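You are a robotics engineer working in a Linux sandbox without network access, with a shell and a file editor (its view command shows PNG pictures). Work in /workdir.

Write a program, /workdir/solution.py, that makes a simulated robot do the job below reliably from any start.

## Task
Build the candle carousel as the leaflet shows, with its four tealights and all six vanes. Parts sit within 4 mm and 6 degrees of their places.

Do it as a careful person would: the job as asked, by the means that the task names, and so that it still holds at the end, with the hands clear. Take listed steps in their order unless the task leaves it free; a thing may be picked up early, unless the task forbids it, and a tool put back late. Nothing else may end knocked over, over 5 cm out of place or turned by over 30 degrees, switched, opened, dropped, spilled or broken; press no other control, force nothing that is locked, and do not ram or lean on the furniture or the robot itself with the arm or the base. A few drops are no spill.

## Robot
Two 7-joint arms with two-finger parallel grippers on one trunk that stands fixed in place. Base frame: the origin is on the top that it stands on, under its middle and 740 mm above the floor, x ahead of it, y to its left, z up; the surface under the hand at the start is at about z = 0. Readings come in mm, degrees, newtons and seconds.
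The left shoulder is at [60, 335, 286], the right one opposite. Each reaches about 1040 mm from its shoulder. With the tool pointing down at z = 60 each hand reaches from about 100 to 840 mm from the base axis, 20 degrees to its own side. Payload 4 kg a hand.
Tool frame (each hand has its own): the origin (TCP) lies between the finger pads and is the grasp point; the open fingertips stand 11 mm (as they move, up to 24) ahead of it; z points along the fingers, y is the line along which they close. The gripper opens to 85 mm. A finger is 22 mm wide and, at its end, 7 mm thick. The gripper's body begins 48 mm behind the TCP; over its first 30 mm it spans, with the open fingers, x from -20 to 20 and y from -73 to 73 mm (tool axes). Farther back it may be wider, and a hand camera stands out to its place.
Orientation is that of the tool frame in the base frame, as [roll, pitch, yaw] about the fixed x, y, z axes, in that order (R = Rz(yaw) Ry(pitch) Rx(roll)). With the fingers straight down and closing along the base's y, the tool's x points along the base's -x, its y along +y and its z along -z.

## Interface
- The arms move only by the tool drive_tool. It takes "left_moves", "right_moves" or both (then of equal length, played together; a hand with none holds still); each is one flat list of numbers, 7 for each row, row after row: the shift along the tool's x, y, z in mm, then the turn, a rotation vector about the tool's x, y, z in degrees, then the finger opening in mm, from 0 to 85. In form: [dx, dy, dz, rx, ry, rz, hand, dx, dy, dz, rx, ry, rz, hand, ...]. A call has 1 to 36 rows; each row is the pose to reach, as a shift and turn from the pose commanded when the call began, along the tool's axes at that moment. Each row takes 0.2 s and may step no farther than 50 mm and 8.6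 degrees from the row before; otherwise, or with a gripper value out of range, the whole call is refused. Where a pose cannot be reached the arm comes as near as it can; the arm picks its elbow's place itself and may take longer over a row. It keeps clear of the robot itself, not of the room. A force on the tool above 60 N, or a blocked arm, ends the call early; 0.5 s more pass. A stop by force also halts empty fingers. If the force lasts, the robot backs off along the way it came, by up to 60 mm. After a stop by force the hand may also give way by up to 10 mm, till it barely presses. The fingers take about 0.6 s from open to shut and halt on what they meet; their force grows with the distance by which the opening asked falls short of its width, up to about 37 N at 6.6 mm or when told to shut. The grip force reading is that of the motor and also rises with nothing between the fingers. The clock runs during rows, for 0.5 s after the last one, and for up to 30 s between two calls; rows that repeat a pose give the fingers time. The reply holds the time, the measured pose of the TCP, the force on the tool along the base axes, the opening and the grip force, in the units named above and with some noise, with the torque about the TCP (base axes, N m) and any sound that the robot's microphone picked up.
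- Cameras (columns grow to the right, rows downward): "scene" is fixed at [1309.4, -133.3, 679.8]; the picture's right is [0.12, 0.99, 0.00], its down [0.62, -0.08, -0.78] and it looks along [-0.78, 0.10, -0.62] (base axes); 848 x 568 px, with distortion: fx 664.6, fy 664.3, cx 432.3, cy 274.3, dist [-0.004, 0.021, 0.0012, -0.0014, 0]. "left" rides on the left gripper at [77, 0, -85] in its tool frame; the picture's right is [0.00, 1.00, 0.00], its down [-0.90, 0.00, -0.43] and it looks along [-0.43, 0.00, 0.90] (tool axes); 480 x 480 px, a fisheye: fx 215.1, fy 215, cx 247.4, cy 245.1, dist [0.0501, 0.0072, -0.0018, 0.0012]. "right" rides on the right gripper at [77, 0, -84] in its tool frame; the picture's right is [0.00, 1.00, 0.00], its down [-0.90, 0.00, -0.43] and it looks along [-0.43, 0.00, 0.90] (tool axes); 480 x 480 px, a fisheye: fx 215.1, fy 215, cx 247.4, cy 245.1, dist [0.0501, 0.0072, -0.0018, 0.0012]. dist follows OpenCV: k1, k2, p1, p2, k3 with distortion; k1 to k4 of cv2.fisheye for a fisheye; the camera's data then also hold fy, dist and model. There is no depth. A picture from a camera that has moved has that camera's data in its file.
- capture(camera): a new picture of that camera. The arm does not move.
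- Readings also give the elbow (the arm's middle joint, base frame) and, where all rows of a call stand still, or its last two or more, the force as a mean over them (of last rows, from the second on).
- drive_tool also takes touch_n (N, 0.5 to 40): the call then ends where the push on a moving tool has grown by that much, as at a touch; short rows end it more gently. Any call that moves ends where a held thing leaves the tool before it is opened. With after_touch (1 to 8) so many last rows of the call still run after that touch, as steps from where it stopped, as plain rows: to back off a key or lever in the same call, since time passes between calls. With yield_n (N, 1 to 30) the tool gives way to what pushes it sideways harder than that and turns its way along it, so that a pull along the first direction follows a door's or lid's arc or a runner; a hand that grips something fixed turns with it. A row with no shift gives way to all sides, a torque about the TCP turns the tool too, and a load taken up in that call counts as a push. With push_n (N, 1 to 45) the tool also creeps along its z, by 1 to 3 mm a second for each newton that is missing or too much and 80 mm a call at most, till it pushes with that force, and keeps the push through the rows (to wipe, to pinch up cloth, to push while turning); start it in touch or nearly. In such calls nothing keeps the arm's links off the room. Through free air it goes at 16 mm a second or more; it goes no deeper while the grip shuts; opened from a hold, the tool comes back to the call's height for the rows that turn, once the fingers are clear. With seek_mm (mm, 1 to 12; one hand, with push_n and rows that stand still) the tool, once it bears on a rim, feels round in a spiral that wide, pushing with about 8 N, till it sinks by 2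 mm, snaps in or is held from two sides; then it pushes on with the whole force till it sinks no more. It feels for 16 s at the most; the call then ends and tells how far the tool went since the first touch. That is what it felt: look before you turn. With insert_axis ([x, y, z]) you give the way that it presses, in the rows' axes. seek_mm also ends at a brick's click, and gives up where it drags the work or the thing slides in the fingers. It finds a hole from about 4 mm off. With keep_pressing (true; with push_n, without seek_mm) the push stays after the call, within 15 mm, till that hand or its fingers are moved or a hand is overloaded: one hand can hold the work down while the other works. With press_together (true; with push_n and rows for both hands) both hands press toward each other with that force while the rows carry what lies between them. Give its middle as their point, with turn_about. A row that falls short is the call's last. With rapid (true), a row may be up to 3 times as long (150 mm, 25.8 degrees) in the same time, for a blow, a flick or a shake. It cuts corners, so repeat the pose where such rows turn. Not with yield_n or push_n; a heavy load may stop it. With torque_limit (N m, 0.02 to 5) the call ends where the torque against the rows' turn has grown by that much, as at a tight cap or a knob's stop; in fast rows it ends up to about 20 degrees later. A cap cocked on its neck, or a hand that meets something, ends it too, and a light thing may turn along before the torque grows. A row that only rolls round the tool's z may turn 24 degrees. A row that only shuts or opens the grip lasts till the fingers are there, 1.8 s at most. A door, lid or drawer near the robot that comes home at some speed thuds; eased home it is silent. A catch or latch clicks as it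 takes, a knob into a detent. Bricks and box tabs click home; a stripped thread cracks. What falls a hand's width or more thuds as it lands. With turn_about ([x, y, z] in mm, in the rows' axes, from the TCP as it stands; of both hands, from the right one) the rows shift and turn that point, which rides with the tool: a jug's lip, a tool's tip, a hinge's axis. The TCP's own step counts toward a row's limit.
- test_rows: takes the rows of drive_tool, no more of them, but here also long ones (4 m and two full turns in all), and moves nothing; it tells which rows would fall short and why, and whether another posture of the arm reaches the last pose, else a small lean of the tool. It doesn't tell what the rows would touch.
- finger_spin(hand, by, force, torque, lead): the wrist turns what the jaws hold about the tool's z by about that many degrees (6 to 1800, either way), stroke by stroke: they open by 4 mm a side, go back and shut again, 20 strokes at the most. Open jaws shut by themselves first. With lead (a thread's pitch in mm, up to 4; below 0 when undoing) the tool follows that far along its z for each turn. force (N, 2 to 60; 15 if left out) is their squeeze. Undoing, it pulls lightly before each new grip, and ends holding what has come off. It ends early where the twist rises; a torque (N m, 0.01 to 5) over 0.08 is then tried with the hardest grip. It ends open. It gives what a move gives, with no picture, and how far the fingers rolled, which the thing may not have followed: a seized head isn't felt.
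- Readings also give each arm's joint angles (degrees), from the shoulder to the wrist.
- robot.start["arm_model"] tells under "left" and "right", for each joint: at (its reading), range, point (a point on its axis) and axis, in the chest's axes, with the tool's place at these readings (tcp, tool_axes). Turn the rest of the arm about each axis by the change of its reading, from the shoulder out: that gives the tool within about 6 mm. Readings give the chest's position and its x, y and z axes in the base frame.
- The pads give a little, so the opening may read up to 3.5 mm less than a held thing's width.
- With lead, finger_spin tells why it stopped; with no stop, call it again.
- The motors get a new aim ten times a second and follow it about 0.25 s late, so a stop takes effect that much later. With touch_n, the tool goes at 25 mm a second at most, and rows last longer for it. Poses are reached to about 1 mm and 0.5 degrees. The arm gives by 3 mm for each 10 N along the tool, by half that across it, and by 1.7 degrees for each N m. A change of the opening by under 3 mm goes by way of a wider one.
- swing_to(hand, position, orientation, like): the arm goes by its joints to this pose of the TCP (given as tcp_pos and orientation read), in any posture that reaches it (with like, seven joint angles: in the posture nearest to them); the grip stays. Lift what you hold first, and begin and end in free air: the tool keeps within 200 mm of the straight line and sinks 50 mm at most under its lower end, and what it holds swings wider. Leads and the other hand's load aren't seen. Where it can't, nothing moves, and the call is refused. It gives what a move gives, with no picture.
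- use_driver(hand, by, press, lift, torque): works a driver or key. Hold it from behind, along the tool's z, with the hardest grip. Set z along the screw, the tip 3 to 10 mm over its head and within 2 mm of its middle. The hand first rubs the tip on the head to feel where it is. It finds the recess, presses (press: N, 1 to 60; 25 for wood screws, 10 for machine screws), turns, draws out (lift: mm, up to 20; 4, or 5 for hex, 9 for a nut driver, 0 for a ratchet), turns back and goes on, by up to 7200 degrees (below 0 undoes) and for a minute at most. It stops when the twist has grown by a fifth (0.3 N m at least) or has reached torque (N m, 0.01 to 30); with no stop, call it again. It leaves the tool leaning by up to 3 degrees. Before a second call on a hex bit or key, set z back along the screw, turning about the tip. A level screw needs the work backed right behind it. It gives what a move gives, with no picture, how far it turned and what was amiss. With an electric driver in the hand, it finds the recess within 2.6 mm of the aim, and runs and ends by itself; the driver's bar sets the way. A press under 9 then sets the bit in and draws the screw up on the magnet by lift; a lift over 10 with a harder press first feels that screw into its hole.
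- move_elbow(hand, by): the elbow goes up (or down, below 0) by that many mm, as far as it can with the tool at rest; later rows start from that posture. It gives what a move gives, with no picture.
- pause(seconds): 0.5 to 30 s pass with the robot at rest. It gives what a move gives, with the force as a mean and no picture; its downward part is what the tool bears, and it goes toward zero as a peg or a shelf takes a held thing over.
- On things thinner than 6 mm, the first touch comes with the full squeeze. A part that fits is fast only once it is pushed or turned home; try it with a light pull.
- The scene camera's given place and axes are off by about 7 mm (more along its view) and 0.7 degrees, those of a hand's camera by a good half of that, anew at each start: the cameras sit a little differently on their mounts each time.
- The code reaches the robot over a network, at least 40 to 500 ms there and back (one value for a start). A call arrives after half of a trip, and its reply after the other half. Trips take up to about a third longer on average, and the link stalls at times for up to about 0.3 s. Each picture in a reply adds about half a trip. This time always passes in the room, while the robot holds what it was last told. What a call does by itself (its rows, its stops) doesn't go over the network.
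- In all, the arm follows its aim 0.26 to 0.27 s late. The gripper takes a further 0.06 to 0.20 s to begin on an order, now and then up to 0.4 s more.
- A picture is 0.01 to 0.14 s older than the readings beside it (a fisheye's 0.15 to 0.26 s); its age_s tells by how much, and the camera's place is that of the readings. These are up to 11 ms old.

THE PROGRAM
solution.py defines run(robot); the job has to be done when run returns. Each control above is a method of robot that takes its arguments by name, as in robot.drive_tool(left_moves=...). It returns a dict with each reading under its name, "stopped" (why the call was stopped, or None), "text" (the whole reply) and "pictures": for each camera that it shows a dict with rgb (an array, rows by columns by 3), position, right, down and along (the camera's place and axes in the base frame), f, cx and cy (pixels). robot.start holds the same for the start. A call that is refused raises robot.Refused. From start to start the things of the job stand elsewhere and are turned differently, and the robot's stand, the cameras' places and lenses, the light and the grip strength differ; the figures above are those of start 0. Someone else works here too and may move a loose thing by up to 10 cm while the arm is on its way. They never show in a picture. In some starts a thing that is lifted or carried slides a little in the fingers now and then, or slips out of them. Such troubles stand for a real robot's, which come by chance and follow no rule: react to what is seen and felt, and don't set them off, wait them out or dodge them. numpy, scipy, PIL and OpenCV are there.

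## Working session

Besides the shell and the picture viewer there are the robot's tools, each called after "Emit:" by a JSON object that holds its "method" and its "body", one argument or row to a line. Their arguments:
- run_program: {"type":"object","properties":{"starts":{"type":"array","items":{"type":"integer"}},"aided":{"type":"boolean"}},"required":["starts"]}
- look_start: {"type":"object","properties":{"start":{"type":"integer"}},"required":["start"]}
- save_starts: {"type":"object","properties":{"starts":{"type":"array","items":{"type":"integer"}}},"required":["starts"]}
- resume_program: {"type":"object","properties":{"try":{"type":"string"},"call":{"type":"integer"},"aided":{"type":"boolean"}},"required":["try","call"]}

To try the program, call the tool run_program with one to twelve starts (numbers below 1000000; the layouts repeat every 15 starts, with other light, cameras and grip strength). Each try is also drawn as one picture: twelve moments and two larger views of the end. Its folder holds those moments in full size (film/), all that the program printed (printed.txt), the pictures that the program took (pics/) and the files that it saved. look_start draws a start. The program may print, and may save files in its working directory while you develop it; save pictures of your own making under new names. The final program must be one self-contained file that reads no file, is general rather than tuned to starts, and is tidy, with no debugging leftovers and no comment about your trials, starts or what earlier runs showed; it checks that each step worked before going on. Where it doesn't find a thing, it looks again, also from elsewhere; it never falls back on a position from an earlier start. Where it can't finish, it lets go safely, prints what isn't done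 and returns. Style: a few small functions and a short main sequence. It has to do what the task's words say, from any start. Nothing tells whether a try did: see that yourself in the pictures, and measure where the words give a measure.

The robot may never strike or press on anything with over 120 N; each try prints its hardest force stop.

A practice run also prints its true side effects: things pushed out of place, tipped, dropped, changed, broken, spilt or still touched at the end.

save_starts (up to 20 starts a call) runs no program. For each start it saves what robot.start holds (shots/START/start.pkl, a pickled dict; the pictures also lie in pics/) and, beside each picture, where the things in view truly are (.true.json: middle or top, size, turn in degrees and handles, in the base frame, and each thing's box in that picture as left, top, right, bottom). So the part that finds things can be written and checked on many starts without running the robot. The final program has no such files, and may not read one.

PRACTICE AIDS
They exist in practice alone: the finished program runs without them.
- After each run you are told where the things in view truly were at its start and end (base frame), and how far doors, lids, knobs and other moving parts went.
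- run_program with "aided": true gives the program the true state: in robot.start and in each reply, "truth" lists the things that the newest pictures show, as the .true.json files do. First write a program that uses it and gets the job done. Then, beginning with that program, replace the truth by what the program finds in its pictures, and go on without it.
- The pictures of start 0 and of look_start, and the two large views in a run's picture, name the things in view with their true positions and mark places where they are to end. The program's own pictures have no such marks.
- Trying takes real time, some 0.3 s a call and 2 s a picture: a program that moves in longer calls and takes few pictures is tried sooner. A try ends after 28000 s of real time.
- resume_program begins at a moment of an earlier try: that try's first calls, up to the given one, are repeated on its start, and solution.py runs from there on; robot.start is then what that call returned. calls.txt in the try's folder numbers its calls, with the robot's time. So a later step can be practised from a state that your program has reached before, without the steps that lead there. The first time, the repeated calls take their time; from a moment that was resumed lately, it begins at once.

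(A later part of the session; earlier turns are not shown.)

```bash
cd /workdir && cat src/f_grasp.py; cat src/z_debug.py
```

```text
# ------------------------------------------------------------------ grasping

# Where a part is held: the middle of the contact, the width there and the gap of each open finger.
# The fingers close along y, after that is rolled about x and turned about z by one of the headings.
# A hold with leans suits the fitting, if the fingers stay above its floor.
Hold = collections.namedtuple("Hold", "point width gap headings leans floor roll sink", defaults=((), 0, 0, 19))
ROUND, SLIGHT, STEEP = range(0, 360, 15), range(-30, 15, 5), range(-75, 35, 5)
HOLDS = {    # the better ones first
    TEALIGHT: [Hold((0, 0, 12), 38, 8, ROUND, SLIGHT, 6.5), Hold((0, 0, 4), 38, 8, ROUND)],
    POST: [Hold((0, 0, z), 14, 10, ROUND, STEEP if z > 50 else (), z - 16) for z in (114, 70, 20)],
    SPINDLE: [Hold((0, 0, 150), 6, 12, ROUND, SLIGHT, 131), Hold((0, 0, 92), 14, 9, ROUND, STEEP[:10], 72)],
    BRIDGE: [Hold((x, 0, 6), width, 10, (0, 180), leans, 0, roll) for x in (0, 30, -30, 58, -58)
             for width, leans, roll in ((22, SLIGHT, 0), (12, (), 90))],
    HUB: [Hold((0, 0, 12), 60, 9, ROUND[2::4], SLIGHT, 5), Hold((0, 0, 36), 16, 8, ROUND)],
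    VANE: [Hold((11, 0, 19), 7, 5, (0,), SLIGHT, 13.5), Hold((20, 0, 18), 12, 5, (0, 180), roll=90),
           Hold((62, 0, 18), 2.4, 6, (0, 180), roll=117), Hold((0, 0, 8), 7, 5, (0, 180)),
           Hold((22, 0, 18), 7, 5, (0, 180)), Hold((82, 0, 18), 36, 5, (0, 180), roll=27),
           Hold((0, 0, -2), 12, 5, (90, 270), sink=5)],
}


def opened(hold):
    return hold.width + 2 * hold.gap


def room_below(T, hold, level):
    """How far the fingertips may pass the origin of each tool pose before they reach a level."""
    corner = 11 * abs(T[:, 2, 0]) + (opened(hold) / 2 + 8) * abs(T[:, 2, 1])
    return (T[:, 2, 3] - level - corner) / np.maximum(-T[:, 2, 2], 0.05)


def grasps(arm, part, hold, fitting):
    """The tool poses, in the part's frame, that take it by this hold as it lies, and their costs."""
    heading, lean = grid(hold.headings, hold.leans if fitting else range(-180, 180, 5)).T
    G = pose(*hold.point, heading, 0, hold.roll) @ pose(pitch=lean) @ DOWN
    surface = part.points[:, 2].min()
    sink = np.minimum(room_below(part.T @ G, hold, surface + 1.5), hold.sink)
    if fitting:
        sink = np.minimum(sink, room_below(G, hold, hold.floor))
    G = G @ pose(z=sink - fingertip(hold.width))
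    T = part.T @ G
    good = (T[:, 2, 2] < -0.5) & (abs(T[:, 2, 1]) < 0.68) & (sink > -3)
    G, T, sink, lean = G[good], T[good], sink[good], lean[good]
    points = apply(T, gripper(opened(hold)).outline)
    costs = (4 * arm.strain(T) + 2 * arm.strain(T @ pose(z=-60)) + 5 * over(4, sink)
             + 0.5 * (180 - tilt(T)) + 0.5 * fitting * abs(lean) + 60 * abs(T[:, 2, 1])
             + 200 * over(surface, points[..., 2].min(1)) + arm.repeats(T))
    return G, costs + random.uniform(0, 4, len(costs))


def standoff(bench, T, hold):
    """The pose back along the tool from which the open hand looks at the part, with nothing above."""
    poses = T @ pose(z=-np.arange(30, 260, 10))
    free = bench.headroom(apply(poses, gripper(opened(hold)).outline), 15) > 24
    return poses[free.argmax() if free.any() else -1]


def best_grasp(bench, arm, part, fitting, afterwards):
    """The cheapest grasp, counting the cost of what comes afterwards: cost, hold and tool pose."""
    holds = [(hold._replace(gap=gap), 12 * min(rank, 3) * fitting + 40 * (gap == 3))
             for rank, hold in enumerate(HOLDS[part.shape]) if hold.leans or not fitting for gap in (hold.gap, 3)]
    options = [(hold, G, cost + extra) for hold, extra in holds for G, cost in zip(*grasps(arm, part, hold, fitting))]
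    obstacles = bench.obstacles(part, *(b for b in bench.holders if norm((b.T - part.T)[:2, 3]) < 5))

    def room(i):
        hold, G, _ = options[i]
        if clearance(G, opened(hold), part.shape.points) < 1.5:
            return np.inf
        return cramp(part.T @ G, opened(hold), obstacles)

    def way_in(i):
        hold, G, _ = options[i]
        T = part.T @ G
        above, points = standoff(bench, T, hold), apply(T, gripper(opened(hold)).outline)
        line = shifted(T, np.linspace((0, 0, 0), (above - T)[:3, 3], 4)[1:])
        return (max(cramp(P, opened(hold), obstacles) for P in line) / 2 + 4 * strain_above(bench, arm, above)
                + over(bench.unknown(points), points[:, 2] + MAT).max())

    if not options:
        return np.inf, None, None
    cost, i = cheapest([cost for _, _, cost in options], room, way_in, lambda i: afterwards(*options[i][:2]))
    return cost, *options[i][:2]


def approach(bench, arm, part, hold, G):
    if norm((arm.other.T[:3, 3] - part.middle)[:2]) < 200:
        retire(bench, arm.other)
    arm.opening = opened(hold)
    travel(bench, arm, standoff(bench, part.T @ G, hold))


def pick(bench, arm, part, hold, G):
    """Looks at the part from the standoff and takes it up."""
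    views, above = [arm.look()], arm.goal
    seen = track(views, resting(part.shape, part.T), bench.things(part))
    note("pre-grasp", views, [seen], bench.things(part), part.T)  #D
    if seen.support < 0.5:
        bench.lose(part, 130)
        raise Trouble(f"the {part.shape.name} is not where it was")
    bench.lose(part, NEARBY)
    above, part.T = seen.T @ inv(part.T) @ above, seen.T
    if not (arm.aim(above @ pose(z=12), within=2) and arm.aim(part.T @ G, within=0.9)):
        if norm((arm.T - part.T @ G)[:3, 3]) > 6:
            arm.move(above)
            raise Trouble(f"the fingers met something beside the {part.shape.name}")
        arm.move(arm.T @ pose(z=-1.5))
    held = inv(arm.T) @ part.T
    held[1, 3] -= apply(held, hold.point)[1]
    arm.grip(0)
    if abs(arm.width - hold.width) > 3.5:
        arm.grip(opened(hold))
        arm.move(above)
        raise Trouble(f"the fingers missed the {part.shape.name}")
    del bench.lost[part]
    arm.load, arm.hold = Body(part.shape, held), hold
    arm.rise(30, step=6)
    if norm((part.middle - bench.base.middle)[:2]) < 170:
        arm.move(shifted(above, (0, 0, 30)), touch_n=5)


def release(arm, way=(0, 0, 1)):
    """Opens the fingers and draws back the given way. Returns the part as it was left."""
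    part, arm.load = Body(arm.load.shape, arm.T @ arm.load.T), None
    arm.grip(opened(arm.hold))
    below = part.points[:, 2].max() - arm.body().points[:, 2].min()
    arm.move(shifted(arm.goal, np.multiply(way, below + 30)), step=8)
    return part


def layings(shape, hold, G):
    """Hand poses that leave a held part at the origin, and their costs: less where it ends upright."""
    T = hand_pose(0, 0, 0, 0, *grid(span(60, 10), span(60, 10)).T)
    P = T @ inv(G)
    hand, part = apply(T, gripper(opened(hold)).outline), apply(P, shape.outline)
    level = np.minimum(hand[..., 2].min(1) - 2, part[..., 2].min(1))
    fall, middle = part[..., 2].min(1) - level, apply(P, shape.middle)
    askew = tilt(P @ pose(roll=15 * (shape is VANE)))    # a vane rights itself best from this side
    costs = (0.4 * askew + 30 * (askew > 33) + (middle[:, 2] - level) * (askew > 8) + 2 * fall
             + 0.3 * (180 - tilt(T)) + 5 * over(118, tilt(T)))
    return costs, shifted(T, -np.c_[middle[:, :2], level])


def set_down(bench, arm):
    """Lays the held part on a free spot, as nearly upright as the arm can turn it there."""
    costs, T = layings(arm.load.shape, arm.hold, inv(arm.load.T))
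    ways = [*np.argsort(costs)[:4], *(np.argmin(costs + 999 * (tilt(T) < least)) for least in (135, 150, 175))]
    spots = grid(span(400, 20), span(400, 20), [0]) + bench.base.T[:3, 3]
    spots = spots[bench.outside(spots) < 0]
    room = cKDTree(np.vstack([bench.rims, *(b.points for b in bench.around())])[:, :2]).query(spots[:, :2])[0]
    way, spot, heading = grid(np.unique(ways), np.argsort(-room)[:50], range(0, 360, 15)).astype(int).T
    poses, obstacles = pose(*spots[spot].T, heading) @ T[way], bench.obstacles()
    costs = (2 * costs[way] + 2 * over(min(room.max(), 70), room[spot]) + 4 * arm.strain(poses)
             + arm.repeats(poses) + 0.1 * norm(spots[spot] - arm.T[:3, 3], axis=1))

    def surroundings(i):
        points = apply(poses[i], gripper(60).outline)
        return (3 * strain_above(bench, arm, poses[i]) + 3 * over(bench.unknown(points), points[:, 2] + MAT).max()
                + 3 * max(cramp(P, 60, obstacles) for P in shifted(poses[i], [(0, 0, 10), (0, 0, 70), (0, 0, 130)])))

    T = poses[cheapest(costs - costs.min(), surroundings)[1]]
    arm.tried.append(T)
    travel(bench, arm, shifted(T, (0, 0, 30)))
    arm.rise(-60, step=3, touch_n=2.5)
    bench.lose(release(arm, unit(np.array([0, 0, 0.5]) - T[:3, 2])), NEARBY)


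# ------------------------------------------------------------------ fitting

GIVES = {    # how far a fitted part may have moved since it was last seen
    BASE: (2, 2, 0, 0, 0, 1.5), TEALIGHT: (1, 1, 1, 2, 2, 0), POST: (0, 0, 0, 1, 1, 0),
    SPINDLE: (0, 0, 0, 2, 2, 0), BRIDGE: (2, 2, 1.5, 1, 1, 1), HUB: (2, 2, 1.5, 1.5, 1.5, 6),
    VANE: (1, 1, 1.5, 1.5, 2, 2),
}
IN_HAND = (3, 0.4, 3, 0.3, 3, 0.3)    # how far a held part may have slid, along and about the tool's axes
SLIDES = [(0, 0, 4, 0, way * turn, 0) for turn in (7, 14, 21, 28) for way in (1, -1)]    # or, at times, this far
CAMERA_PLAY = (0.4, 0.4, 0.4, 0.05, 0.05, 0.05)

# A stage of a fitting: its anchor gives the frame of the seats, found by looking at the targets.
# The part enters `depth` above its seat; it waits `aside` while the cameras look.
Stage = collections.namedtuple("Stage", "anchor targets depth press aside", defaults=(0, pose()))
Step = collections.namedtuple("Step", "shape hand seats stages")


def on_base(bench):
    return bench.base.T


def on_posts(bench):
    a, b = (apply(post.T, (0, 0, 140)) for post in bench.placed(POST))
    return pose(*(a + b)[:2] / 2, 148, bearing(b - a))


def on_rod(bench):
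    return pose(*apply(bench.placed(SPINDLE)[0].T, (0, 0, 170))[:2], 170, bearing(on_posts(bench)[:3, 0]))


def on_spindle(bench):
    return shifted(on_rod(bench), (0, 0, 2))


def on_hub(bench):
    return bench.placed(HUB)[0].T


STEPS = [
    Step(TEALIGHT, "right", pose(*np.repeat(RINGS, 24, axis=0).T, 20, np.tile(ROUND, 4)), [Stage(on_base, (), 5)]),
    Step(POST, "left", pose(np.repeat((-SPAN, SPAN), 24), 0, 19.5, np.tile(ROUND, 2)), [Stage(on_base, (), 15, 15)]),
    Step(SPINDLE, "left", pose(z=22, yaw=ROUND), [Stage(on_base, (), 20)]),
    Step(BRIDGE, "left", pose(yaw=(0, 180)),
         [Stage(on_rod, (POST, SPINDLE), 22, aside=pose(y=40)), Stage(on_posts, (POST,), 15, 15, pose(yaw=22))]),
    Step(HUB, "left", pose(yaw=ROUND), [Stage(on_spindle, (SPINDLE, BRIDGE), 20, 15, pose(z=22))]),
    Step(VANE, "right", pose(yaw=range(0, 360, 60)) @ pose(SLOT, 0, 8), [Stage(on_hub, (HUB,), 14, 6)]),
]


def free_seats(bench, step):
    """The seats still empty; of the hub's slots those that keep it best balanced."""
    places = (step.stages[-1].anchor(bench) @ step.seats)[:, :3, 3]
    taken = np.zeros(len(places), bool)
    for body in bench.placed(step.shape):
        taken |= norm(places - body.T[:3, 3], axis=1) < 10
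    seats = step.seats[~taken]
    if step.shape is VANE:
        lopsided = norm(seats[:, :2, 3] + step.seats[taken, :2, 3].sum(0), axis=1)
        return seats[lopsided < lopsided.min() + 1]
    return seats


def best_seat(bench, arm, step, hold, G):
    """The cost of fitting the part with this grasp, and the seat where that is least."""
    seats, obstacles = free_seats(bench, step), bench.obstacles()
    T = step.stages[-1].anchor(bench) @ seats @ G
    costs = (4 * arm.strain(T) + 3 * arm.strain(shifted(T, (0, 0, 70)))
             + 0.2 * view_cost(bearing(-T[:, :3, 0]), stand_for(arm.other)))
    cost, i = cheapest(costs, lambda i: cramp(shifted(T[i], (0, 0, 8)), opened(hold), obstacles))
    return np.array(cost), seats[i]


def stand_for(arm):
    """The direction from the base in which a hand likes to watch."""
    return 95 if arm.side > 0 else -50


def view_cost(heading, azimuth):
    """A second camera adds most when it looks at the working hand from ahead and aside."""
    return over(abs(abs(wrap(azimuth - heading)) - 70), 25)


def watch(bench, arm, height, work, part):
    """Parks the idle hand beside the base, to see that height while the other hand works at a pose."""
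    azimuth, lean, distance = grid(stand_for(arm) + span(50, 5), range(-25, 0, 5), (275, 305, 335)).T
    poses = viewpoint((*bench.base.middle[:2], height), azimuth + 180, distance, lean, 38 + lean)
    points = apply(poses, gripper(85).outline)
    in_line = over(22, abs(wrap(azimuth - bearing(bench.base.T[:3, 0]), 180))) * (height < 190)
    costs = (0.5 * abs(azimuth - stand_for(arm)) + view_cost(hand_values(work)[3], azimuth) + 3 * in_line
             + 10 * arm.strain(poses) + over(lean, -25) + 0.3 * over(distance, 275)
             + 2 * over(30, bench.headroom(points, 30)) + over(bench.unknown(points), points[..., 2]).max(1)
             + 2 * over(230, norm((poses[:, :3, 3] - part.middle)[:, :2], axis=1))
             + 20 * (norm(poses[:, :3, 3] - arm.goal[:3, 3], axis=1) > 10))
    worker = apply(shifted(work, [(0, 0, 0), (0, 0, 50), (0, 0, 100)]), gripper(70).outline).reshape(-1, 3)
    T = poses[cheapest(costs, lambda i: 3 * over(45, clearance(poses[i], 85, worker)))[1]]
    arm.opening = 85
    if arm.misses(T):
        travel(bench, arm, T)


def follow(bench, views, shapes, others=()):
    """Updates the poses of the base and of the fitted parts of these shapes."""
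    known = [bench.base, *(b for b in bench.fitted if b.shape in shapes)]
    for body in known:
        seen = track(views, Body(body.shape, body.T, GIVES[body.shape]), [*others, *bench.things(body)])
        if body is bench.base and seen.support < 0.45:
            seen, *_ = find(views, BASE, [pose()], spots_round(body.middle, 130), others) + [seen]
        bench.move(body, seen.T)
    return known


def sight(bench, arm, targets):
    """Looks with both cameras at the held part, the base and the targets, and updates their poses."""
    views, load = [arm.look(), arm.other.look()], arm.load
    part = Body(load.shape, arm.T @ load.T, IN_HAND, arm.T @ pose(*apply(load.T, arm.hold.point)))
    known = follow(bench, views, targets, [part])
    seen = [Body(body.shape, body.T, GIVES[body.shape]) for body in known]
    track(views, part, bench.things(), SLIDES)
    refine(views, [part, *seen], bench.things(*known), CAMERA_PLAY)
    note("sight", views, [part, *seen], bench.things(*known), arm.T @ load.T)  #D
    for body, fit in zip(known, seen):
        bench.move(body, fit.T)
    load.T = inv(arm.T) @ part.T


def lower(arm, T, force, beyond):
    """Goes down from over the pose T till it meets something. Returns how far above T it is."""
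    arm.rise(T[2, 3] - beyond - arm.goal[2, 3], step=1.5, touch_n=force)
    return arm.T[2, 3] - T[2, 3]


def peck(arm, home, stage, scatter):
    """Lowers the part into its seat; where it meets the rim, tries again a little to the side."""
< truncated lines 300-312 >
... return True
        arm.rise(over(stage.depth + 3, short))
    return False


def insert(bench, arm, stage, seat, waiting):
    """Sets the held part into its seat, going by what both cameras show just before."""
    def tool(aside=pose(), up=0):
        return shifted(stage.anchor(bench) @ seat @ aside @ inv(arm.load.T), (0, 0, up))

    for scatter in (0.5, 0.7, 1, 1.3):
        hover = tool(stage.aside, stage.depth + 10)
        if not waiting:
            travel(bench, arm, hover)
        elif not arm.move(hover, touch_n=4):
            arm.rise(10)
        sight(bench, arm, stage.targets)
        waiting = norm((tool(stage.aside, stage.depth + 10) - hover)[:3, 3]) < 30
        if waiting and arm.move(tool(up=stage.depth + 10), touch_n=4):
            if peck(arm, tool(), stage, scatter):
                return
            arm.rise(8)
    raise Trouble(f"the {arm.load.shape.name} does not go in")


def accept(bench, views, step, part, slack=1):
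    """Counts a part as fitted if the views show it in a seat. Returns it as it is seen otherwise."""
    give = GIVES[part.shape]
    seen = track(views, Body(part.shape, part.T, np.maximum(give, (1, 1, 1, 0, 0, 0))), bench.things())
    note("released", views, [seen], bench.things(), part.T)  #D
    place = min(step.stages[-1].anchor(bench) @ step.seats, key=lambda T: norm((T - seen.T)[:3, 3]))
    error = max(norm((seen.T - place)[:3, 3]) / 4.5, tilt(seen.T) / (6 if part.shape is TEALIGHT else 12))
    if seen.support < 0.45 or error > slack:
        return seen
    bench.fitted.append(seen if any(give[:3]) else Body(part.shape, place))


def inspect(bench, parts, slack):
    """Looks at some fitted parts from three sides; those out of their seats count as loose or lost."""
    retire(bench, bench.right)
    views = list(itertools.islice(lookouts(bench, bench.left, bench.base.middle, close=True), 3))
    follow(bench, views, {POST, SPINDLE, HUB} - {part.shape for part in parts})
    note("inspect", views, [b for b in bench.things() if b not in parts and b not in bench.loose])  #D
    for part in parts:
        bench.fitted.remove(part)
        astray = accept(bench, views, next(step for step in STEPS if step.shape is part.shape), part, slack)
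        if astray:
            print(f"a {part.shape.name} does not sit right")
            if astray.support > 0.6:
                bench.loose.append(astray)
            else:
                bench.lose(astray, 160)


def fit(bench, arm, step, part, hold, G):
    """Takes a part to its seat, lets go and checks that it sits."""
    _, seat = best_seat(bench, arm, step, hold, G)
    place = step.stages[-1].anchor(bench) @ seat
    approach(bench, arm, part, hold, G)
    watch(bench, arm.other, apply(place, step.shape.middle)[2], place @ G, part)
    pick(bench, arm, part, hold, G)
    for i, stage in enumerate(step.stages):
        insert(bench, arm, stage, seat, waiting=i > 0)
    part = release(arm)
    if accept(bench, [arm.look(), arm.other.look()], step, part):
        print("second look")  #D
        bench.fitted.append(part)
        inspect(bench, [part], 1.3)


def handle(bench, step, part):
    """Fits the part with the hand that suits, or else turns it so that it can be fitted next."""
    arm, plans = getattr(bench, step.hand), []
    for extra, hand, fitting in ((0, arm, True), (120, arm.other, True), (150, arm, False), (200, arm.other, False)):
        if plans and min(plan[0] for plan in plans) < extra:
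            break
        cost, hold, G = best_grasp(bench, hand, part, fitting, lambda hold, G: (
            best_seat(bench, hand, step, hold, G) if fitting else layings(part.shape, hold, G))[0].min())
        note("plan %s %s %s cost %.0f %s" % (part.shape.name, hand.name, fitting, cost, hold and (hold.point, hand_values(G).round(), hand_values(part.T @ G).round())))  #D
        plans.append((cost + extra, hand, fitting, hold, G))
    cost, hand, fitting, hold, G = min(plans, key=lambda plan: plan[0])
    if cost > 900:
        bench.lose(part, NEARBY)
        raise Trouble(f"the {part.shape.name} lies where the hands cannot take it")
    hand.tried.append(part.T @ G)
    if fitting:
        return fit(bench, hand, step, part, hold, G)
    retire(bench, hand.other)
    approach(bench, hand, part, hold, G)
    pick(bench, hand, part, hold, G @ pose(z=3))    # deep enough to feel the table under a flat part
    set_down(bench, hand)


def unload(bench):
    """Puts down what a hand still holds; what has slipped out of it counts as lost."""
    for arm in bench.arms:
        if arm.slipped and arm.width > 3:    # it has slid down to where it is of another width
            arm.hold, arm.load.T = arm.hold._replace(width=arm.width), pose(z=25) @ arm.load.T
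        if arm.slipped:
            bench.lose(Body(arm.load.shape, arm.T @ arm.load.T), 160)
            arm.load = None
        if arm.load:
            retire(bench, arm.other)
            set_down(bench, arm)


def install(bench, step):
    """Fits one more part of a step, starting afresh after each trouble."""
    count = len(bench.fitted)
    bench.left.tried, bench.right.tried = [], []
    for _ in range(12):
        try:
            unload(bench)
            for part in list(bench.lost):
                seek(bench, part)
            parts = [b for b in bench.loose if b.shape is step.shape]
            if parts:
                handle(bench, step, parts[-1])
            else:
                print(f"a {step.shape.name} is not to be found")
        except (Trouble, bench.left.robot.Refused) as trouble:
            print(trouble)
        if len(bench.fitted) > count:
            return
    raise Trouble(f"a {step.shape.name} could not be fitted")


def unfinished(bench):
    return [step for step in STEPS if len(bench.placed(step.shape)) < COUNTS[step.shape]]


def assemble(bench):
    """Fits the parts in the leaflet's order, and again those that a last look finds out of place."""
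    for _ in range(3):
        while unfinished(bench):
            install(bench, unfinished(bench)[0])
        inspect(bench, bench.placed(TEALIGHT) + bench.placed(VANE), 2.5)
        if not unfinished(bench):
            return


def run(robot):
    bench = Bench(robot)
    try:
        survey(bench)
        assemble(bench)
    except (Trouble, robot.Refused) as trouble:
        print(trouble)
    for arm in bench.arms:
        with contextlib.suppress(Trouble, robot.Refused):
            unload(bench)
            retire(bench, arm)
    for step in unfinished(bench):
        print(f"Not done: {COUNTS[step.shape] - len(bench.placed(step.shape))} x {step.shape.name} not fitted")


# ---- practice hooks
import pickle, time, base64
np.set_printoptions(suppress=True, precision=2, linewidth=200)
_S = {'n': 0, 'truth': None, 't0': time.time(), 't': 0, 'calls': 0}
_DROPS = [{}]  # DROPS
_CAP = 4500  # CAP
_LOG, _print, _SAID = open('log.txt', 'w'), print, []
def print(*a):
    line = ' '.join(map(str, a)); _LOG.write(line + '\n'); _LOG.flush()
    if not line.startswith(('  ', '##')): _SAID.append('[c%d] %s' % (_S['calls'], line))
for _k, _s in HOLDERS.items(): _s.name = 'h_' + _k.name
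_SHAPES = {s.name: s for s in (BASE, POST, TEALIGHT, SPINDLE, BRIDGE, HUB, VANE, COLUMN, *HOLDERS.values())}
def ppose(T): return '(%.1f %.1f %.1f | %.1f %.1f %.1f)' % (*T[:3, 3], *Rotation.from_matrix(T[:3, :3]).as_euler('ZYX', degrees=True))
def _true(b):
    c = apply(b.T, (b.shape.points.min(0) + b.shape.points.max(0)) / 2)
    same = [t for t in _S['truth'] or [] if t['name'].endswith(b.shape.name)]
    if not same: return ''
    t = min(same, key=lambda t: norm(np.array(t['centre']) - c))
    return ' TRUE d%s y%d t%d' % ((np.array(t['centre']) - c).round(1), t['yaw'], t['tilt'])
def note(text, views=None, bodies=(), others=(), before=None):
    line = '## %s' % text
    if views:
        _S['n'] += 1
        line += ' [n%d]' % _S['n']
        def lens(v):
            d = dict(v.lens); d['gains'] = getattr(_S['B'], v.hand).gains; d['rgb'] = cv2.imencode('.png', np.asarray(d['rgb'], np.uint8))[1]; return d
        pickle.dump({'text': text, 'before': before, 'views': [(lens(v), v.hand, v.T, [(g.shape.args, g.T) for g in v.grippers]) for v in views],
                     'bodies': [(b.shape.name, b.T, b.give, b.frame) for b in bodies], 'others': [(b.shape.name, b.T) for b in others], 'truth': _S['truth']}, open('n%03d.pkl' % _S['n'], 'wb'))
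    for b in bodies:
        line += ' | %s %s s%.2f' % (b.shape.name, ppose(b.T), b.merit if text in ('locate', 'scan', 'base') else b.support) + (_true(b) if views else '')
    if text == 'locate': line += ' UNKNOWN ' + ' '.join('%s%s y%d t%d' % (t['name'][9:], np.array(t['centre']), t['yaw'], t['tilt']) for t in _unknown())
    if before is not None: line += ' was ' + ppose(before)
    print(line)
_gripper = gripper
def gripper(*a):
    s = _gripper(*a); s.args = a
    return s
class _Spy:
    def __init__(s, robot):
        s.robot, s.start, s.Refused = robot, dict(robot.start), robot.Refused
        if _RESUME: s.start.setdefault('arm_model', _RESUME['arm_model'])
        _S['arm_model'] = s.start['arm_model']
    def __getattr__(s, name):
        def call(**kw):
            _S['calls'] += 1
            if time.time() - _S['t0'] > _CAP: raise RuntimeError('CAP')
            dropped = False
            if name == 'drive_tool' and _S.get('drop') and 'touch_n' not in kw:
                h = 'left' if 'left_moves' in kw else 'right'; arm = getattr(_S['bench'], h); m = np.reshape(kw[h + '_moves'], (-1, 7))
                if arm.load and len(m) > 7 and _RNG.random() < .7:
                    m = m[:_RNG.integers(2, len(m) + 1)].copy(); m[-2:, 6] = min(85, arm.hold.width + 14)
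                    m = np.vstack([m] + [m[-1]] * 6); m[-3:, 6] = 0
                    kw, dropped, _S['drop'] = {h + '_moves': m.ravel().tolist()}, True, False
                    print('## DROP', arm.load.shape.name, 'at', ppose(arm.goal @ twist(m[-1, :6]) @ arm.load.T))
            r = getattr(s.robot, name)(**kw)
            if dropped: r['stopped'] = 'dropped'
            if r.get('truth'): _S['truth'] = r['truth']
            _S['t'] = r.get('t', _S['t'])
            if name == 'drive_tool':
                h = 'left' if 'left_moves' in kw else 'right'; m = kw[h + '_moves']
                extra = {k: v for k, v in r.items() if not k.startswith(('left', 'right', 'chest', 'stopped in row')) and k not in ('t', 'text', 'stopped', 'truth', 'pictures')}
                stop = (r['stopped'] or '').replace('the force on the tool changed by as much as was asked', 'TOUCH').replace("; the commanded pose now lies on the row's line, as far along as the tool got", '').replace(' (%s hand)' % h, '').replace('stopped in ', '')
                print('  c%d t%.0f/%.0f %s n%d d%s p%s o%s F%s w%.1f j%s e%d %s %s %s' % (_S['calls'], r['t'], time.time() - _S['t0'], h[0], len(m) // 7, np.round(m[-7:-4], 1), np.array(r[h + '_tcp_pos']), hand_values(pose(0, 0, 0, *r[h + '_orientation'][::-1]))[3:].round(1), np.array(r[h + '_contact_force']), r[h + '_grip_width'], ','.join('%d' % a for a in r[h + '_joint angles']), r[h + '_elbow'][2], ','.join('%s=%s' % (k, np.round(v, 2)) for k, v in kw.items() if 'moves' not in k), stop, extra or ''))
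            if name == 'test_rows' and 'short' in r['text']: print('  TEST', r['text'][-190:])
            if name == 'swing_to': print('  SWING', r['t'], r[kw['hand'] + '_joint angles'], r[kw['hand'] + '_tcp_pos'], r['stopped'])
            if name == 'move_elbow': print('  ELBOW', kw, r[kw['hand'] + '_elbow'])
            return r
        return call
def _dump(o):
    if isinstance(o, Body): return ('Body', id(o), {k: _dump(v) for k, v in vars(o).items()})
    if isinstance(o, Shape): return ('Shape', o.name)
    if isinstance(o, list): return [_dump(v) for v in o]
    if isinstance(o, dict): return {k: _dump(v) for k, v in o.items()}
    return o
def _load(o, memo):
    if isinstance(o, tuple) and len(o) and isinstance(o[0], str) and o[0] == 'Body':
        if o[1] not in memo:
            b = memo[o[1]] = Body(BASE, np.eye(4)); vars(b).update({k: _load(v, memo) for k, v in o[2].items()})
        return memo[o[1]]
    if isinstance(o, tuple) and len(o) and isinstance(o[0], str) and o[0] == 'Shape': return _SHAPES[o[1]]
    if isinstance(o, list): return [_load(v, memo) for v in o]
    if isinstance(o, dict): return {k: _load(v, memo) for k, v in o.items()}
    return o
def checkpoint(bench):
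    bench.left.robot.pause(seconds=0.5)
    state = {'calls': _S['calls'], 'n': _S['n'], 'arm_model': _S['arm_model'],
             'bench': _dump({k: v for k, v in vars(bench).items() if k not in ('arms', 'left', 'right', 'lost')}),
             'arms': [{k: v for k, v in vars(a).items() if k not in ('robot', 'readings', 'other', 'hold')} for a in (bench.left, bench.right)]}
    pickle.dump(state, open('ck%04d.pkl' % _S['calls'], 'wb'))
    print('## CHECKPOINT call %d: %s' % (_S['calls'], ' '.join(b.shape.name for b in bench.fitted)))
_survey = survey
def survey(bench):
    _S['B'] = bench
    if not _RESUME:
        _survey(bench)
        return checkpoint(bench)
    vars(bench).update(_load(_RESUME['bench'], {}))
    for a, d in zip((bench.left, bench.right), _RESUME['arms']): vars(a).update(d)
    _S['calls'], _S['n'] = _RESUME['calls'], _RESUME['n']
_install = install
_RNG = np.random.default_rng()
_DROPS = _DROPS[_RNG.integers(len(_DROPS))]
def _unknown():
    return [t for t in _S['truth'] or [] if all(norm(b.middle - t['centre']) > 9 for b in _S['bench'].things())]
def install(bench, step):
    _S['bench'], _S['drop'] = bench, _RNG.random() < _DROPS.get(step.shape.name, 0)
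    try:
        _install(bench, step)
    except Trouble as trouble:
        if not _DROPS or step.shape not in (TEALIGHT, VANE): raise
        print('SKIPPED', trouble); COUNTS[step.shape] -= 1; bench.lost.clear()
        bench.loose = [b for b in bench.loose if b.shape is not step.shape or abs(b.T - LAID_OUT[b.shape])[2].max() < 1]
    checkpoint(bench)
_seek = seek
def seek(bench, part):
    t0 = time.process_time(); _seek(bench, part); print('## seek cpu %.0f' % (time.process_time() - t0))
    true = [t for t in _unknown() if t['name'].endswith(part.shape.name)]
    if _DROPS and bench.lost.get(part, 0) > 200 and true:
        if true[0]['centre'][2] < -20: raise Trouble('on the floor')
        print('ASSISTED', part.shape.name)
        arm = bench.left if true[0]['centre'][1] > 0 else bench.right
        retire(bench, arm.other)
        for found in locate(bench, arm, Body(part.shape, shifted(part.T, true[0]['centre'] - part.middle)), 45, True):
            del bench.lost[part]; bench.loose.append(found); break
_run = run
def run(robot):
    try:
        _run(_Spy(robot))
    except Exception:
        import traceback; print(traceback.format_exc()[-900:])
    _print('; '.join(_SAID)[-700:], '| sim %.0f real %.0f' % (_S['t'], time.time() - _S['t0']))
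```

```bash
cd /workdir && sed -n 294,318p src/f_grasp.py; cat lg.sh sumlog.sh ed.py dev.py; cat mock.py
```

```text
    arm.rise(T[2, 3] - beyond - arm.goal[2, 3], step=1.5, touch_n=force)
    return arm.T[2, 3] - T[2, 3]


def peck(arm, home, stage, scatter):
    """Lowers the part into its seat; where it meets the rim, tries again a little to the side."""
    tip = arm.load.T[:3, 3]
    for miss in (0, scatter, 1.5 * scatter):
        aside = miss * toward(random.uniform(0, 360))
        if not arm.aim(shifted(home, aside + (0, 0, stage.depth + 2.5)), tip, 0.5, 5):
            note("touched in aim")  #D
            return False
        short = lower(arm, home, 2.5, 3)
        note("short %.1f, off %s" % (short, (apply(arm.T, tip) - apply(home, tip)).round(1)))  #D
        if short < stage.depth / 2 and stage.press:
            short = lower(arm, home, stage.press, 10)
            note("pressed short %.1f" % short)  #D
        if short < min(3.5, stage.depth / 2):
            return True
        arm.rise(over(stage.depth + 3, short))
    return False


def insert(bench, arm, stage, seat, waiting):
    """Sets the held part into its seat, going by what both cameras show just before."""
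# sh lg.sh run pattern [lines after] [lines before] : condensed log from the first match
f=runs/$1/log.txt; n=$(grep -n "$2" $f | head -1 | cut -d: -f1); tail -n +$((n-${4:-0})) $f | sed -E 's/ +/ /g; s/array//g; s/\[ /[/g' | grep -v "${SKIP:-^ c[0-9]\|way refused\|TEST}" | head -${3:-20} | cut -c1-${W:-230}
# sh sumlog.sh run : the troubles of a run in short
grep -v "^  \|way refused\|^## plan.*True cost [0-9]\{1,2\} \|^## sight\|^## short\|^## pressed\|^## pre-grasp\|^## released\|^## scan\|^## calib\|^## seek cpu\|^## base\|^## inspect\|^## plan" runs/$1/log.txt | sed -E 's/ +/ /g; s/\[ /[/g; s/## CHECKPOINT call ([0-9]+):.* ([a-z])[a-z]+$/CK\1\2/; s/ UNKNOWN.*//; s/## locate /L/; s/ TRUE//g; s/\.[0-9]([] )])/\1/g; s/\.([] ])/\1/g; s/the //g; s/## //' | cut -c1-${W:-95} | uniq -c | sed -E 's/^ +1 //; s/^ +//' | tr '\n' ';'; echo
def sub(p,*pairs):
    p='/workdir/src/'+p; s=open(p).read()
    for a,b in pairs:
        assert s.count(a)==1,(p,s.count(a),a); s=s.replace(a,b)
    open(p,'w').write(s)
def between(p,a,b,new):
    p='/workdir/src/'+p; s=open(p).read()
    i=s.index(a); j=s.index(b,i) if b else len(s)
    open(p,'w').write(s[:i]+new+s[j:])
# loads the program's pieces for offline work
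import glob,pickle,cv2,numpy as np
for f in sorted(glob.glob('/workdir/src/[a-y]_*.py')): exec(compile(open(f).read(),f,'exec'))
from mont import mont
np.set_printoptions(suppress=True,precision=2,linewidth=160)
def ppose(T): return '(%.2f %.2f %.2f | %.1f %.1f %.1f)'%(*T[:3,3],*Rotation.from_matrix(T[:3,:3]).as_euler('ZYX',degrees=True))
def overlay(view,bodies,others=(),sc=4,pad=10,size=None):
    pts=[]
    for b in bodies:
        i,uv,n=view.samples(b.shape,b.T,[o for o in [*bodies,*others] if o is not b])
        if len(i):
            m,q=view.edges(b.shape,i,uv,n,1.2);pts+=list(zip(uv,np.minimum(1,2*q)*(abs(m)<.9)))
    uv=np.array([p for p,_ in pts]) if pts else np.array([[0,0],[479,479]])
    x0,y0=np.maximum(uv.min(0)-pad,0).astype(int);x1,y1=np.minimum(uv.max(0)+pad,480).astype(int)
    if size: sc=size/max(x1-x0,y1-y0)
    im=cv2.resize(view.rgb[y0:y1,x0:x1,::-1].clip(0,255).astype(np.uint8),None,fx=sc,fy=sc,interpolation=cv2.INTER_CUBIC)
    im=(255*(im/255.)**0.8).astype(np.uint8)
    for (u,v),q in pts: cv2.circle(im,(int(round((u-x0+.5)*sc-.5)),int(round((v-y0+.5)*sc-.5))),1,(0,255,0) if q>.5 else (255,0,255),-1)
    return im

SHAPES={s.name:s for s in (BASE,POST,TEALIGHT,SPINDLE,BRIDGE,HUB,VANE,COLUMN)}
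@functools.cache
def gains(run,hand):
    for n in range(1,12):
        try: d=load(run,n,False)
        except Exception: continue
        if d['text'].startswith('calib') and d['views'][0].hand==hand:
            b=np.median(np.vstack([v.pixels(d['bodies'][0],BROWN) for v in d['views']]),axis=0); return np.array(WALNUT)*b[1]/b
    return 1
def load(run,n,wb=True):
    f=glob.glob('/workdir/runs/%s/n%03d.pkl'%('%03d_*'%run if isinstance(run,int) else run,n))[0]
    d=pickle.load(open(f,'rb'));views=[]
    for lens,hand,T,gr in d['views']:
        if lens['rgb'].ndim<3: lens['rgb']=cv2.imdecode(lens['rgb'],1)
        v=View(lens,hand,np.eye(4),lens['gains'] if 'gains' in lens else gains(run,hand) if wb else 1);v.T=T;v.grippers=[Body(gripper(*a),G) for a,G in gr];views.append(v)
    d['views']=views
    d['bodies']=[Body(SHAPES[n],T,g,f) for n,T,g,f in d['bodies']]
    d['others']=[Body(SHAPES[n],T) for n,T in d['others']]
    return d
def tile(ims,cols,out):
    h=max(i.shape[0] for i in ims);w=max(i.shape[1] for i in ims)
    rows=-(-len(ims)//cols);M=np.zeros((rows*h,cols*w,3),np.uint8)
    for k,i in enumerate(ims): M[k//cols*h:k//cols*h+i.shape[0],k%cols*w:k%cols*w+i.shape[1]]=i
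    cv2.imwrite(out,M)
def show(run,ns,out='v/a.png',size=500,which=slice(0,1),cols=None):
    ims=[]
    for n in ns:
        d=load(run,n)
        for v in d['views']:
            sel=d['bodies'][which]
            ims.append(overlay(v,sel,d['others']+[b for b in d['bodies'] if b not in sel],size=size,pad=16))
    tile(ims,cols or min(len(ims),3),out)
def note(text,views=None,bodies=(),*a):
    if text=='found' and bodies: print('     ',' | '.join('s%.2f %s'%(b.support,ppose(b.T)) for b in bodies))
import dev; from dev import *
import json,sys,time
G_=vars(dev)
VERB=[0]
def note(text,*a):
    if VERB[0] and not a: print('##',text)
G_['note']=note
class Robot:
    class Refused(Exception): pass
    def __init__(s,start):
        s.start=pickle.load(open('shots/%d/start.pkl'%start,'rb'));s.r=dict(s.start);s.rows=0;s.slow=0;s.worst=[];s.strain=0;s.calls=s.elbows=s.swings=s.refused=s.off=0;s.ext=np.full(5,-999.)
    def drive_tool(s,touch_n=None,**kw):
        (k,m),=kw.items();h=k[:-6];arm=getattr(s.b,h);m=np.reshape(m,(-1,7));assert len(m)<=36
        P=arm.goal@twist(m[:,:6]);last=arm.goal
        for T in P:
            d=untwist(inv(last)@T);assert norm(d[:3])<=50 and norm(d[3:])<=8.6,d
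            s.rows+=max(1,norm(d[:3])/5) if touch_n else 1; last=T
        if not touch_n and len(P)>6:
            for o in s.b.around()+[arm.other.body()]:
                ob=o.points[::3];cs=[clearance(T,arm.opening if not arm.load else arm.hold.width,ob) for T in P[1:]]
                if arm.load: cs=np.minimum(cs,[arm.load.shape.gaps(apply(inv(T@arm.load.T),ob)).min() for T in P[1:]])
                if min(cs)<10: s.worst.append('%s%s %d %s row%d/%d n%d'%(h[0],arm.load.shape.name if arm.load else '',min(cs),o.shape.name or 'hand',np.argmin(cs)+1,len(P),len(s.b.fitted)))
        s.strain=max(s.strain,arm.strain(P).max()); s.calls+=1
        q=arm.angles
        for T in P:
            q=s.ik(arm,q,T); e=arm.chain(q)[1][3]
            if s.calls>3: s.ext=np.maximum(s.ext,[arm.astern(e),-q[5],norm(e-arm.elbow(T)),abs(q[4]),abs(q[0])])
        F=arm.chain(q)[0]; bad=norm(untwist(inv(F)@T))>8
        if bad: s.worst.append(('short',h,q.round().tolist()))
        s.put(arm,q,F if bad else T); s.r.update({h+'_grip_width':m[-1,6] or s.w,'stopped':None})
        return s.r
    def put(s,arm,q,T):
        h=arm.name; s.r.update({h+'_tcp_pos':list(T[:3,3]),h+'_orientation':list(Rotation.from_matrix(T[:3,:3]).as_euler('xyz',degrees=True)),h+'_elbow':arm.chain(q)[1][3],h+'_joint angles':list(q)})
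    def ik(s,arm,q,T,it=3):
        for _ in range(it):
            F,P,A=arm.chain(q); J=np.c_[np.cross(A,F[:3,3]-P)/1000,A].T; e=np.r_[(T-F)[:3,3]/1000,np.radians(untwist(T@inv(F))[3:])]
            q=np.clip(q+np.degrees(J.T@np.linalg.solve(J@J.T+1e-5*np.eye(6),e)),*np.transpose(arm.model['range']))
        return q
    def test_rows(s,**kw):
        (k,m),=kw.items();arm=getattr(s.b,k[:-6]);q=arm.angles;last=arm.goal
        for T in arm.goal@twist(np.reshape(m,(-1,7))[:,:6]):
            d=untwist(inv(last)@T);n=int(norm(d[:3])/50)+1
            for t in range(1,n+1): q=s.ik(arm,q,last@twist(d*t/n))
            last=T
            if norm(untwist(inv(arm.chain(q)[0])@T))>4: s.refused+=1; return {'text':'fall short'}
        return {'text':''}
    def swing_to(s,hand,like,position,orientation):
        arm=getattr(s.b,hand); s.put(arm,np.array(like),arm.chain(np.array(like))[0]); s.swings+=1; return s.r
    def move_elbow(s,hand,by):
        arm=getattr(s.b,hand);q=arm.angles;T=arm.T;s.elbows+=1
        for _ in range(90):
            F,P,A=arm.chain(q); n=np.linalg.svd(np.c_[np.cross(A,F[:3,3]-P)/1000,A].T)[2][-1]
            c=[s.ik(arm,q+d*n,T,1) for d in (3,-3)]; z=[arm.chain(x)[1][3,2] for x in c]
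            if max(z)<=P[3,2]+.01: break
            q=c[np.argmax(z)]
        s.put(arm,q,T); s.off=max(s.off,norm(arm.chain(q)[1][3]-arm.elbow(T))); return s.r
def _track(v,b,o=()): b.support=1;return b
_pick=pick
def pick2(bench,arm,part,hold,G): arm.robot.w=hold.width; return _pick(bench,arm,part,hold,G)
def _lower(arm,T,f,b): arm.move(T,touch_n=1);return 0
def _seek(bench,part):
    arm = bench.left if part.middle[1] > 0 else bench.right
    retire(bench,arm.other)
    list(itertools.islice(lookouts(bench,arm,np.array([*part.middle[:2],15]),True),2))
    R=min(rests(part.shape),key=lambda R:abs(tilt(R)-tilt(part.T)))
    print('   left at tilt %.0f -> rest %.0f at'%(tilt(part.T),tilt(R)),part.middle.round())
    ax=part.T[:3,2] if tilt(R)>20 and part.shape is not VANE and part.shape is not BRIDGE else part.T[:3,0]
    T=pose(yaw=bearing(ax))@R; part.T=shifted(T,(part.middle-apply(T,part.shape.middle))*[1,1,0])
    del bench.lost[part];bench.loose.append(part)
G_.update(rims=lambda *a:np.zeros((0,3)),track=_track,pick=pick2,lower=_lower,sight=lambda *a:None,seek=_seek)
Arm.look=lambda s:None
def setup(start):
    r=Robot(start);b=r.b=Bench(r)
    t=json.load(open(glob.glob('shots/%d/pics/*scene*.true.json'%start)[0]));t=t if isinstance(t,list) else t['things']
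    def body(x):
        sh=SHAPES[x['name'].split()[1]];T=pose(yaw=x['yaw']+30*(sh is HUB))@LAID_OUT.get(sh,pose())
        return Body(sh,shifted(T,(np.array(x['centre'])-apply(T,sh.middle))*[1,1,0]))
    B=[body(x) for x in t]
    G_['find']=lambda v,shape,*a,**k:[x for x in B if x.shape is shape]
    def cal(bench,arm):
        G_['refine']=lambda views,bodies,**k:(setattr(bodies[0],'support',1),{arm.name:np.eye(4)})[1]
        class V: T=np.eye(4)
        Arm.look=lambda s:V()
        T=bench.base.T; calibrate0(bench,arm); bench.base.T=T; return True
    G_['calibrate']=cal
    dev.survey(b)
    return r,b
calibrate0=calibrate
if __name__=='__main__':
    VERB[0]=len(sys.argv)==2
    for st in map(int,sys.argv[1:]):
        t=time.time();r,b=setup(st);n=len(b.loose);r0=r.rows
        for step in STEPS:
            for _ in range(COUNTS[step.shape]):
                if any(x.shape is step.shape for x in b.loose): dev.install(b,step)
        inspect(b,b.placed(VANE),2)
        for a in b.arms: retire(b,a)
        print(st,n,len(b.fitted),'rows',round(r0),round(r.rows),'strain %.0f calls %d elbows %d off %d swings %d refused %d astern,-j6,stray,j5,j1 %s'%(r.strain,r.calls,r.elbows,r.off,r.swings,r.refused,r.ext.round()),r.worst,'%.0fs'%(time.time()-t))
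```

```bash
cd /workdir && grep -n "sight\|released\|CHECK" runs/021_start210/log.txt | cut -c1-330 | sed -n 10,40p
```

```text
145:## CHECKPOINT call 174: tealight tealight tealight
163:## sight [n20] | tealight (413.9 1.4 36.9 | -125.6 0.8 1.1) s0.87 | base (488.8 20.9 -0.1 | 144.6 0.0 -0.0) s0.66 was (415.0 0.4 35.8 | -125.3 -0.1 0.0)
174:## released [n21] | tealight (415.9 2.0 20.6 | -125.5 1.3 -0.5) s0.90 was (415.8 2.2 21.4 | -125.5 0.3 -0.1)
175:## CHECKPOINT call 206: tealight tealight tealight tealight
196:## sight [n23] | post (534.0 -7.5 41.2 | 144.3 -0.2 -0.5) s0.84 | base (488.4 20.6 -0.1 | 144.6 0.0 -0.0) s0.86 was (533.9 -9.9 42.7 | 144.5 -0.2 -0.2)
206:## released [n24] | post (536.1 -10.3 18.4 | 144.8 -0.3 -1.1) s0.83 was (535.9 -13.9 17.9 | 144.8 0.1 0.3)
207:## CHECKPOINT call 240: tealight tealight tealight tealight post
226:## sight [n26] | post (435.8 55.9 44.6 | -170.4 -0.1 -0.3) s0.88 | base (489.0 20.5 -0.1 | 144.6 0.0 -0.0) s0.85 was (437.9 54.3 45.6 | -170.4 -0.4 -0.2)
254:## sight [n27] | post (439.5 54.8 44.8 | -170.8 0.1 0.0) s0.87 | base (489.0 20.7 -0.1 | 144.6 0.0 -0.0) s0.87 was (440.0 55.6 44.1 | -170.3 -0.0 -0.3)
278:## sight [n28] | post (438.4 54.8 44.9 | -170.8 -1.1 0.1) s0.84 | base (489.0 20.5 -0.1 | 144.6 0.0 -0.0) s0.85 was (439.6 54.9 45.1 | -170.4 0.1 0.0)
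302:## sight [n29] | post (439.1 55.4 44.7 | -170.9 0.4 -0.1) s0.88 | base (489.0 20.7 -0.1 | 144.6 0.0 -0.0) s0.85 was (439.3 55.2 44.5 | -170.3 -0.1 0.1)
315:## released [n30] | post (443.3 54.0 17.4 | -170.3 1.2 0.5) s0.85 was (444.2 54.0 16.3 | -170.3 0.2 -0.1)
316:## CHECKPOINT call 344: tealight tealight tealight tealight post post
331:## sight [n32] | spindle (486.9 26.1 49.6 | 144.3 -0.1 -0.5) s0.86 | base (488.6 20.7 -0.1 | 144.6 0.0 -0.0) s0.85 was (486.1 24.0 50.7 | 144.8 -0.1 0.2)
340:## released [n33] | spindle (488.1 20.6 20.1 | 144.8 -0.2 0.1) s0.88 was (488.3 19.8 20.6 | 144.8 -0.1 0.3)
341:## CHECKPOINT call 372: tealight tealight tealight tealight post post spindle
359:## sight [n35] | bridge (463.2 -9.3 201.6 | 144.6 0.2 0.1) s0.93 | base (488.9 21.1 -0.1 | 144.7 0.0 -0.0) s0.91 | post (536.4 -12.0 19.4 | 145.2 0.3 -0.4) s0.87 | post (441.2 54.3 19.4 | 145.2 -0.4 -0.4) s0.86 | spindle (488.8 21.2 21.9 | 145.2 -0.1 -0.1) s0.86 was (463.5 -10.0 201.4 | 144.4 0.0 0.0)
369:## sight [n36] | bridge (486.8 22.9 172.5 | 167.0 -0.3 0.4) s0.91 | base (488.9 20.8 -0.1 | 144.7 0.0 -0.0) s0.89 | post (536.3 -12.0 19.4 | 145.1 0.1 -0.5) s0.84 | post (441.1 54.3 19.4 | 145.1 -0.3 0.0) s0.90 was (486.6 22.7 172.7 | 166.9 -0.4 0.3)
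381:## released [n37] | bridge (489.0 20.8 148.1 | 144.8 0.1 -0.6) s0.88 was (491.4 19.3 146.7 | 144.7 0.4 0.3)
382:## CHECKPOINT call 415: tealight tealight tealight tealight post post spindle bridge
399:## sight [n39] | hub (486.1 25.2 224.3 | 144.6 0.1 0.2) s0.88 | base (488.3 20.6 -0.1 | 144.7 0.0 -0.0) s0.86 | spindle (488.0 20.7 21.9 | 145.2 -0.2 -0.3) s0.81 | bridge (489.0 20.6 147.1 | 144.8 -0.1 -0.2) s0.92 was (486.0 23.1 223.5 | 144.4 -0.2 0.0)
412:## released [n40] | hub (488.2 20.7 171.5 | 144.9 0.1 -0.1) s0.92 was (488.7 18.1 170.2 | 144.6 0.2 0.3)
413:## CHECKPOINT call 448: tealight tealight tealight tealight post post spindle bridge hub
429:## sight [n42] | vane (468.8 34.7 204.0 | 144.9 -0.4 0.3) s0.87 | base (488.8 21.1 -0.1 | 144.7 0.0 -0.0) s0.83 | hub (488.6 20.3 171.4 | 144.7 0.2 -0.3) s0.88 was (470.9 32.8 204.4 | 145.3 0.2 0.0)
442:## released [n43] | vane (472.5 31.4 180.3 | 144.8 5.5 0.5) s0.83 was (471.5 31.7 179.5 | 145.0 0.3 -0.5)
443:## CHECKPOINT call 480: tealight tealight tealight tealight post post spindle bridge hub vane
459:## sight [n45] | vane (504.7 10.1 201.7 | -35.2 -0.9 0.3) s0.74 | base (488.6 19.1 -0.1 | 144.7 0.0 -0.0) s0.87 | hub (489.5 20.0 171.4 | 144.6 1.9 -0.6) s0.80 was (503.6 10.5 202.6 | -35.1 -0.2 0.4)
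471:## released [n46] | vane (504.2 9.6 181.0 | -35.1 2.8 -0.3) s0.74 was (506.4 9.2 180.0 | -35.2 -1.9 0.7)
472:## CHECKPOINT call 510: tealight tealight tealight tealight post post spindle bridge hub vane vane
487:## sight [n48] | vane (467.0 11.3 202.4 | -155.5 1.6 1.2) s0.81 | base (488.2 20.5 -0.1 | 144.6 0.0 -0.0) s0.83 | hub (488.9 19.2 171.1 | 145.2 -0.3 0.3) s0.81 was (470.0 12.7 203.9 | -155.5 1.7 1.2)
499:## released [n49] | vane (472.0 11.5 179.8 | -155.2 4.9 0.5) s0.83 was (471.5 11.2 179.4 | -154.7 -0.3 -0.0)
```

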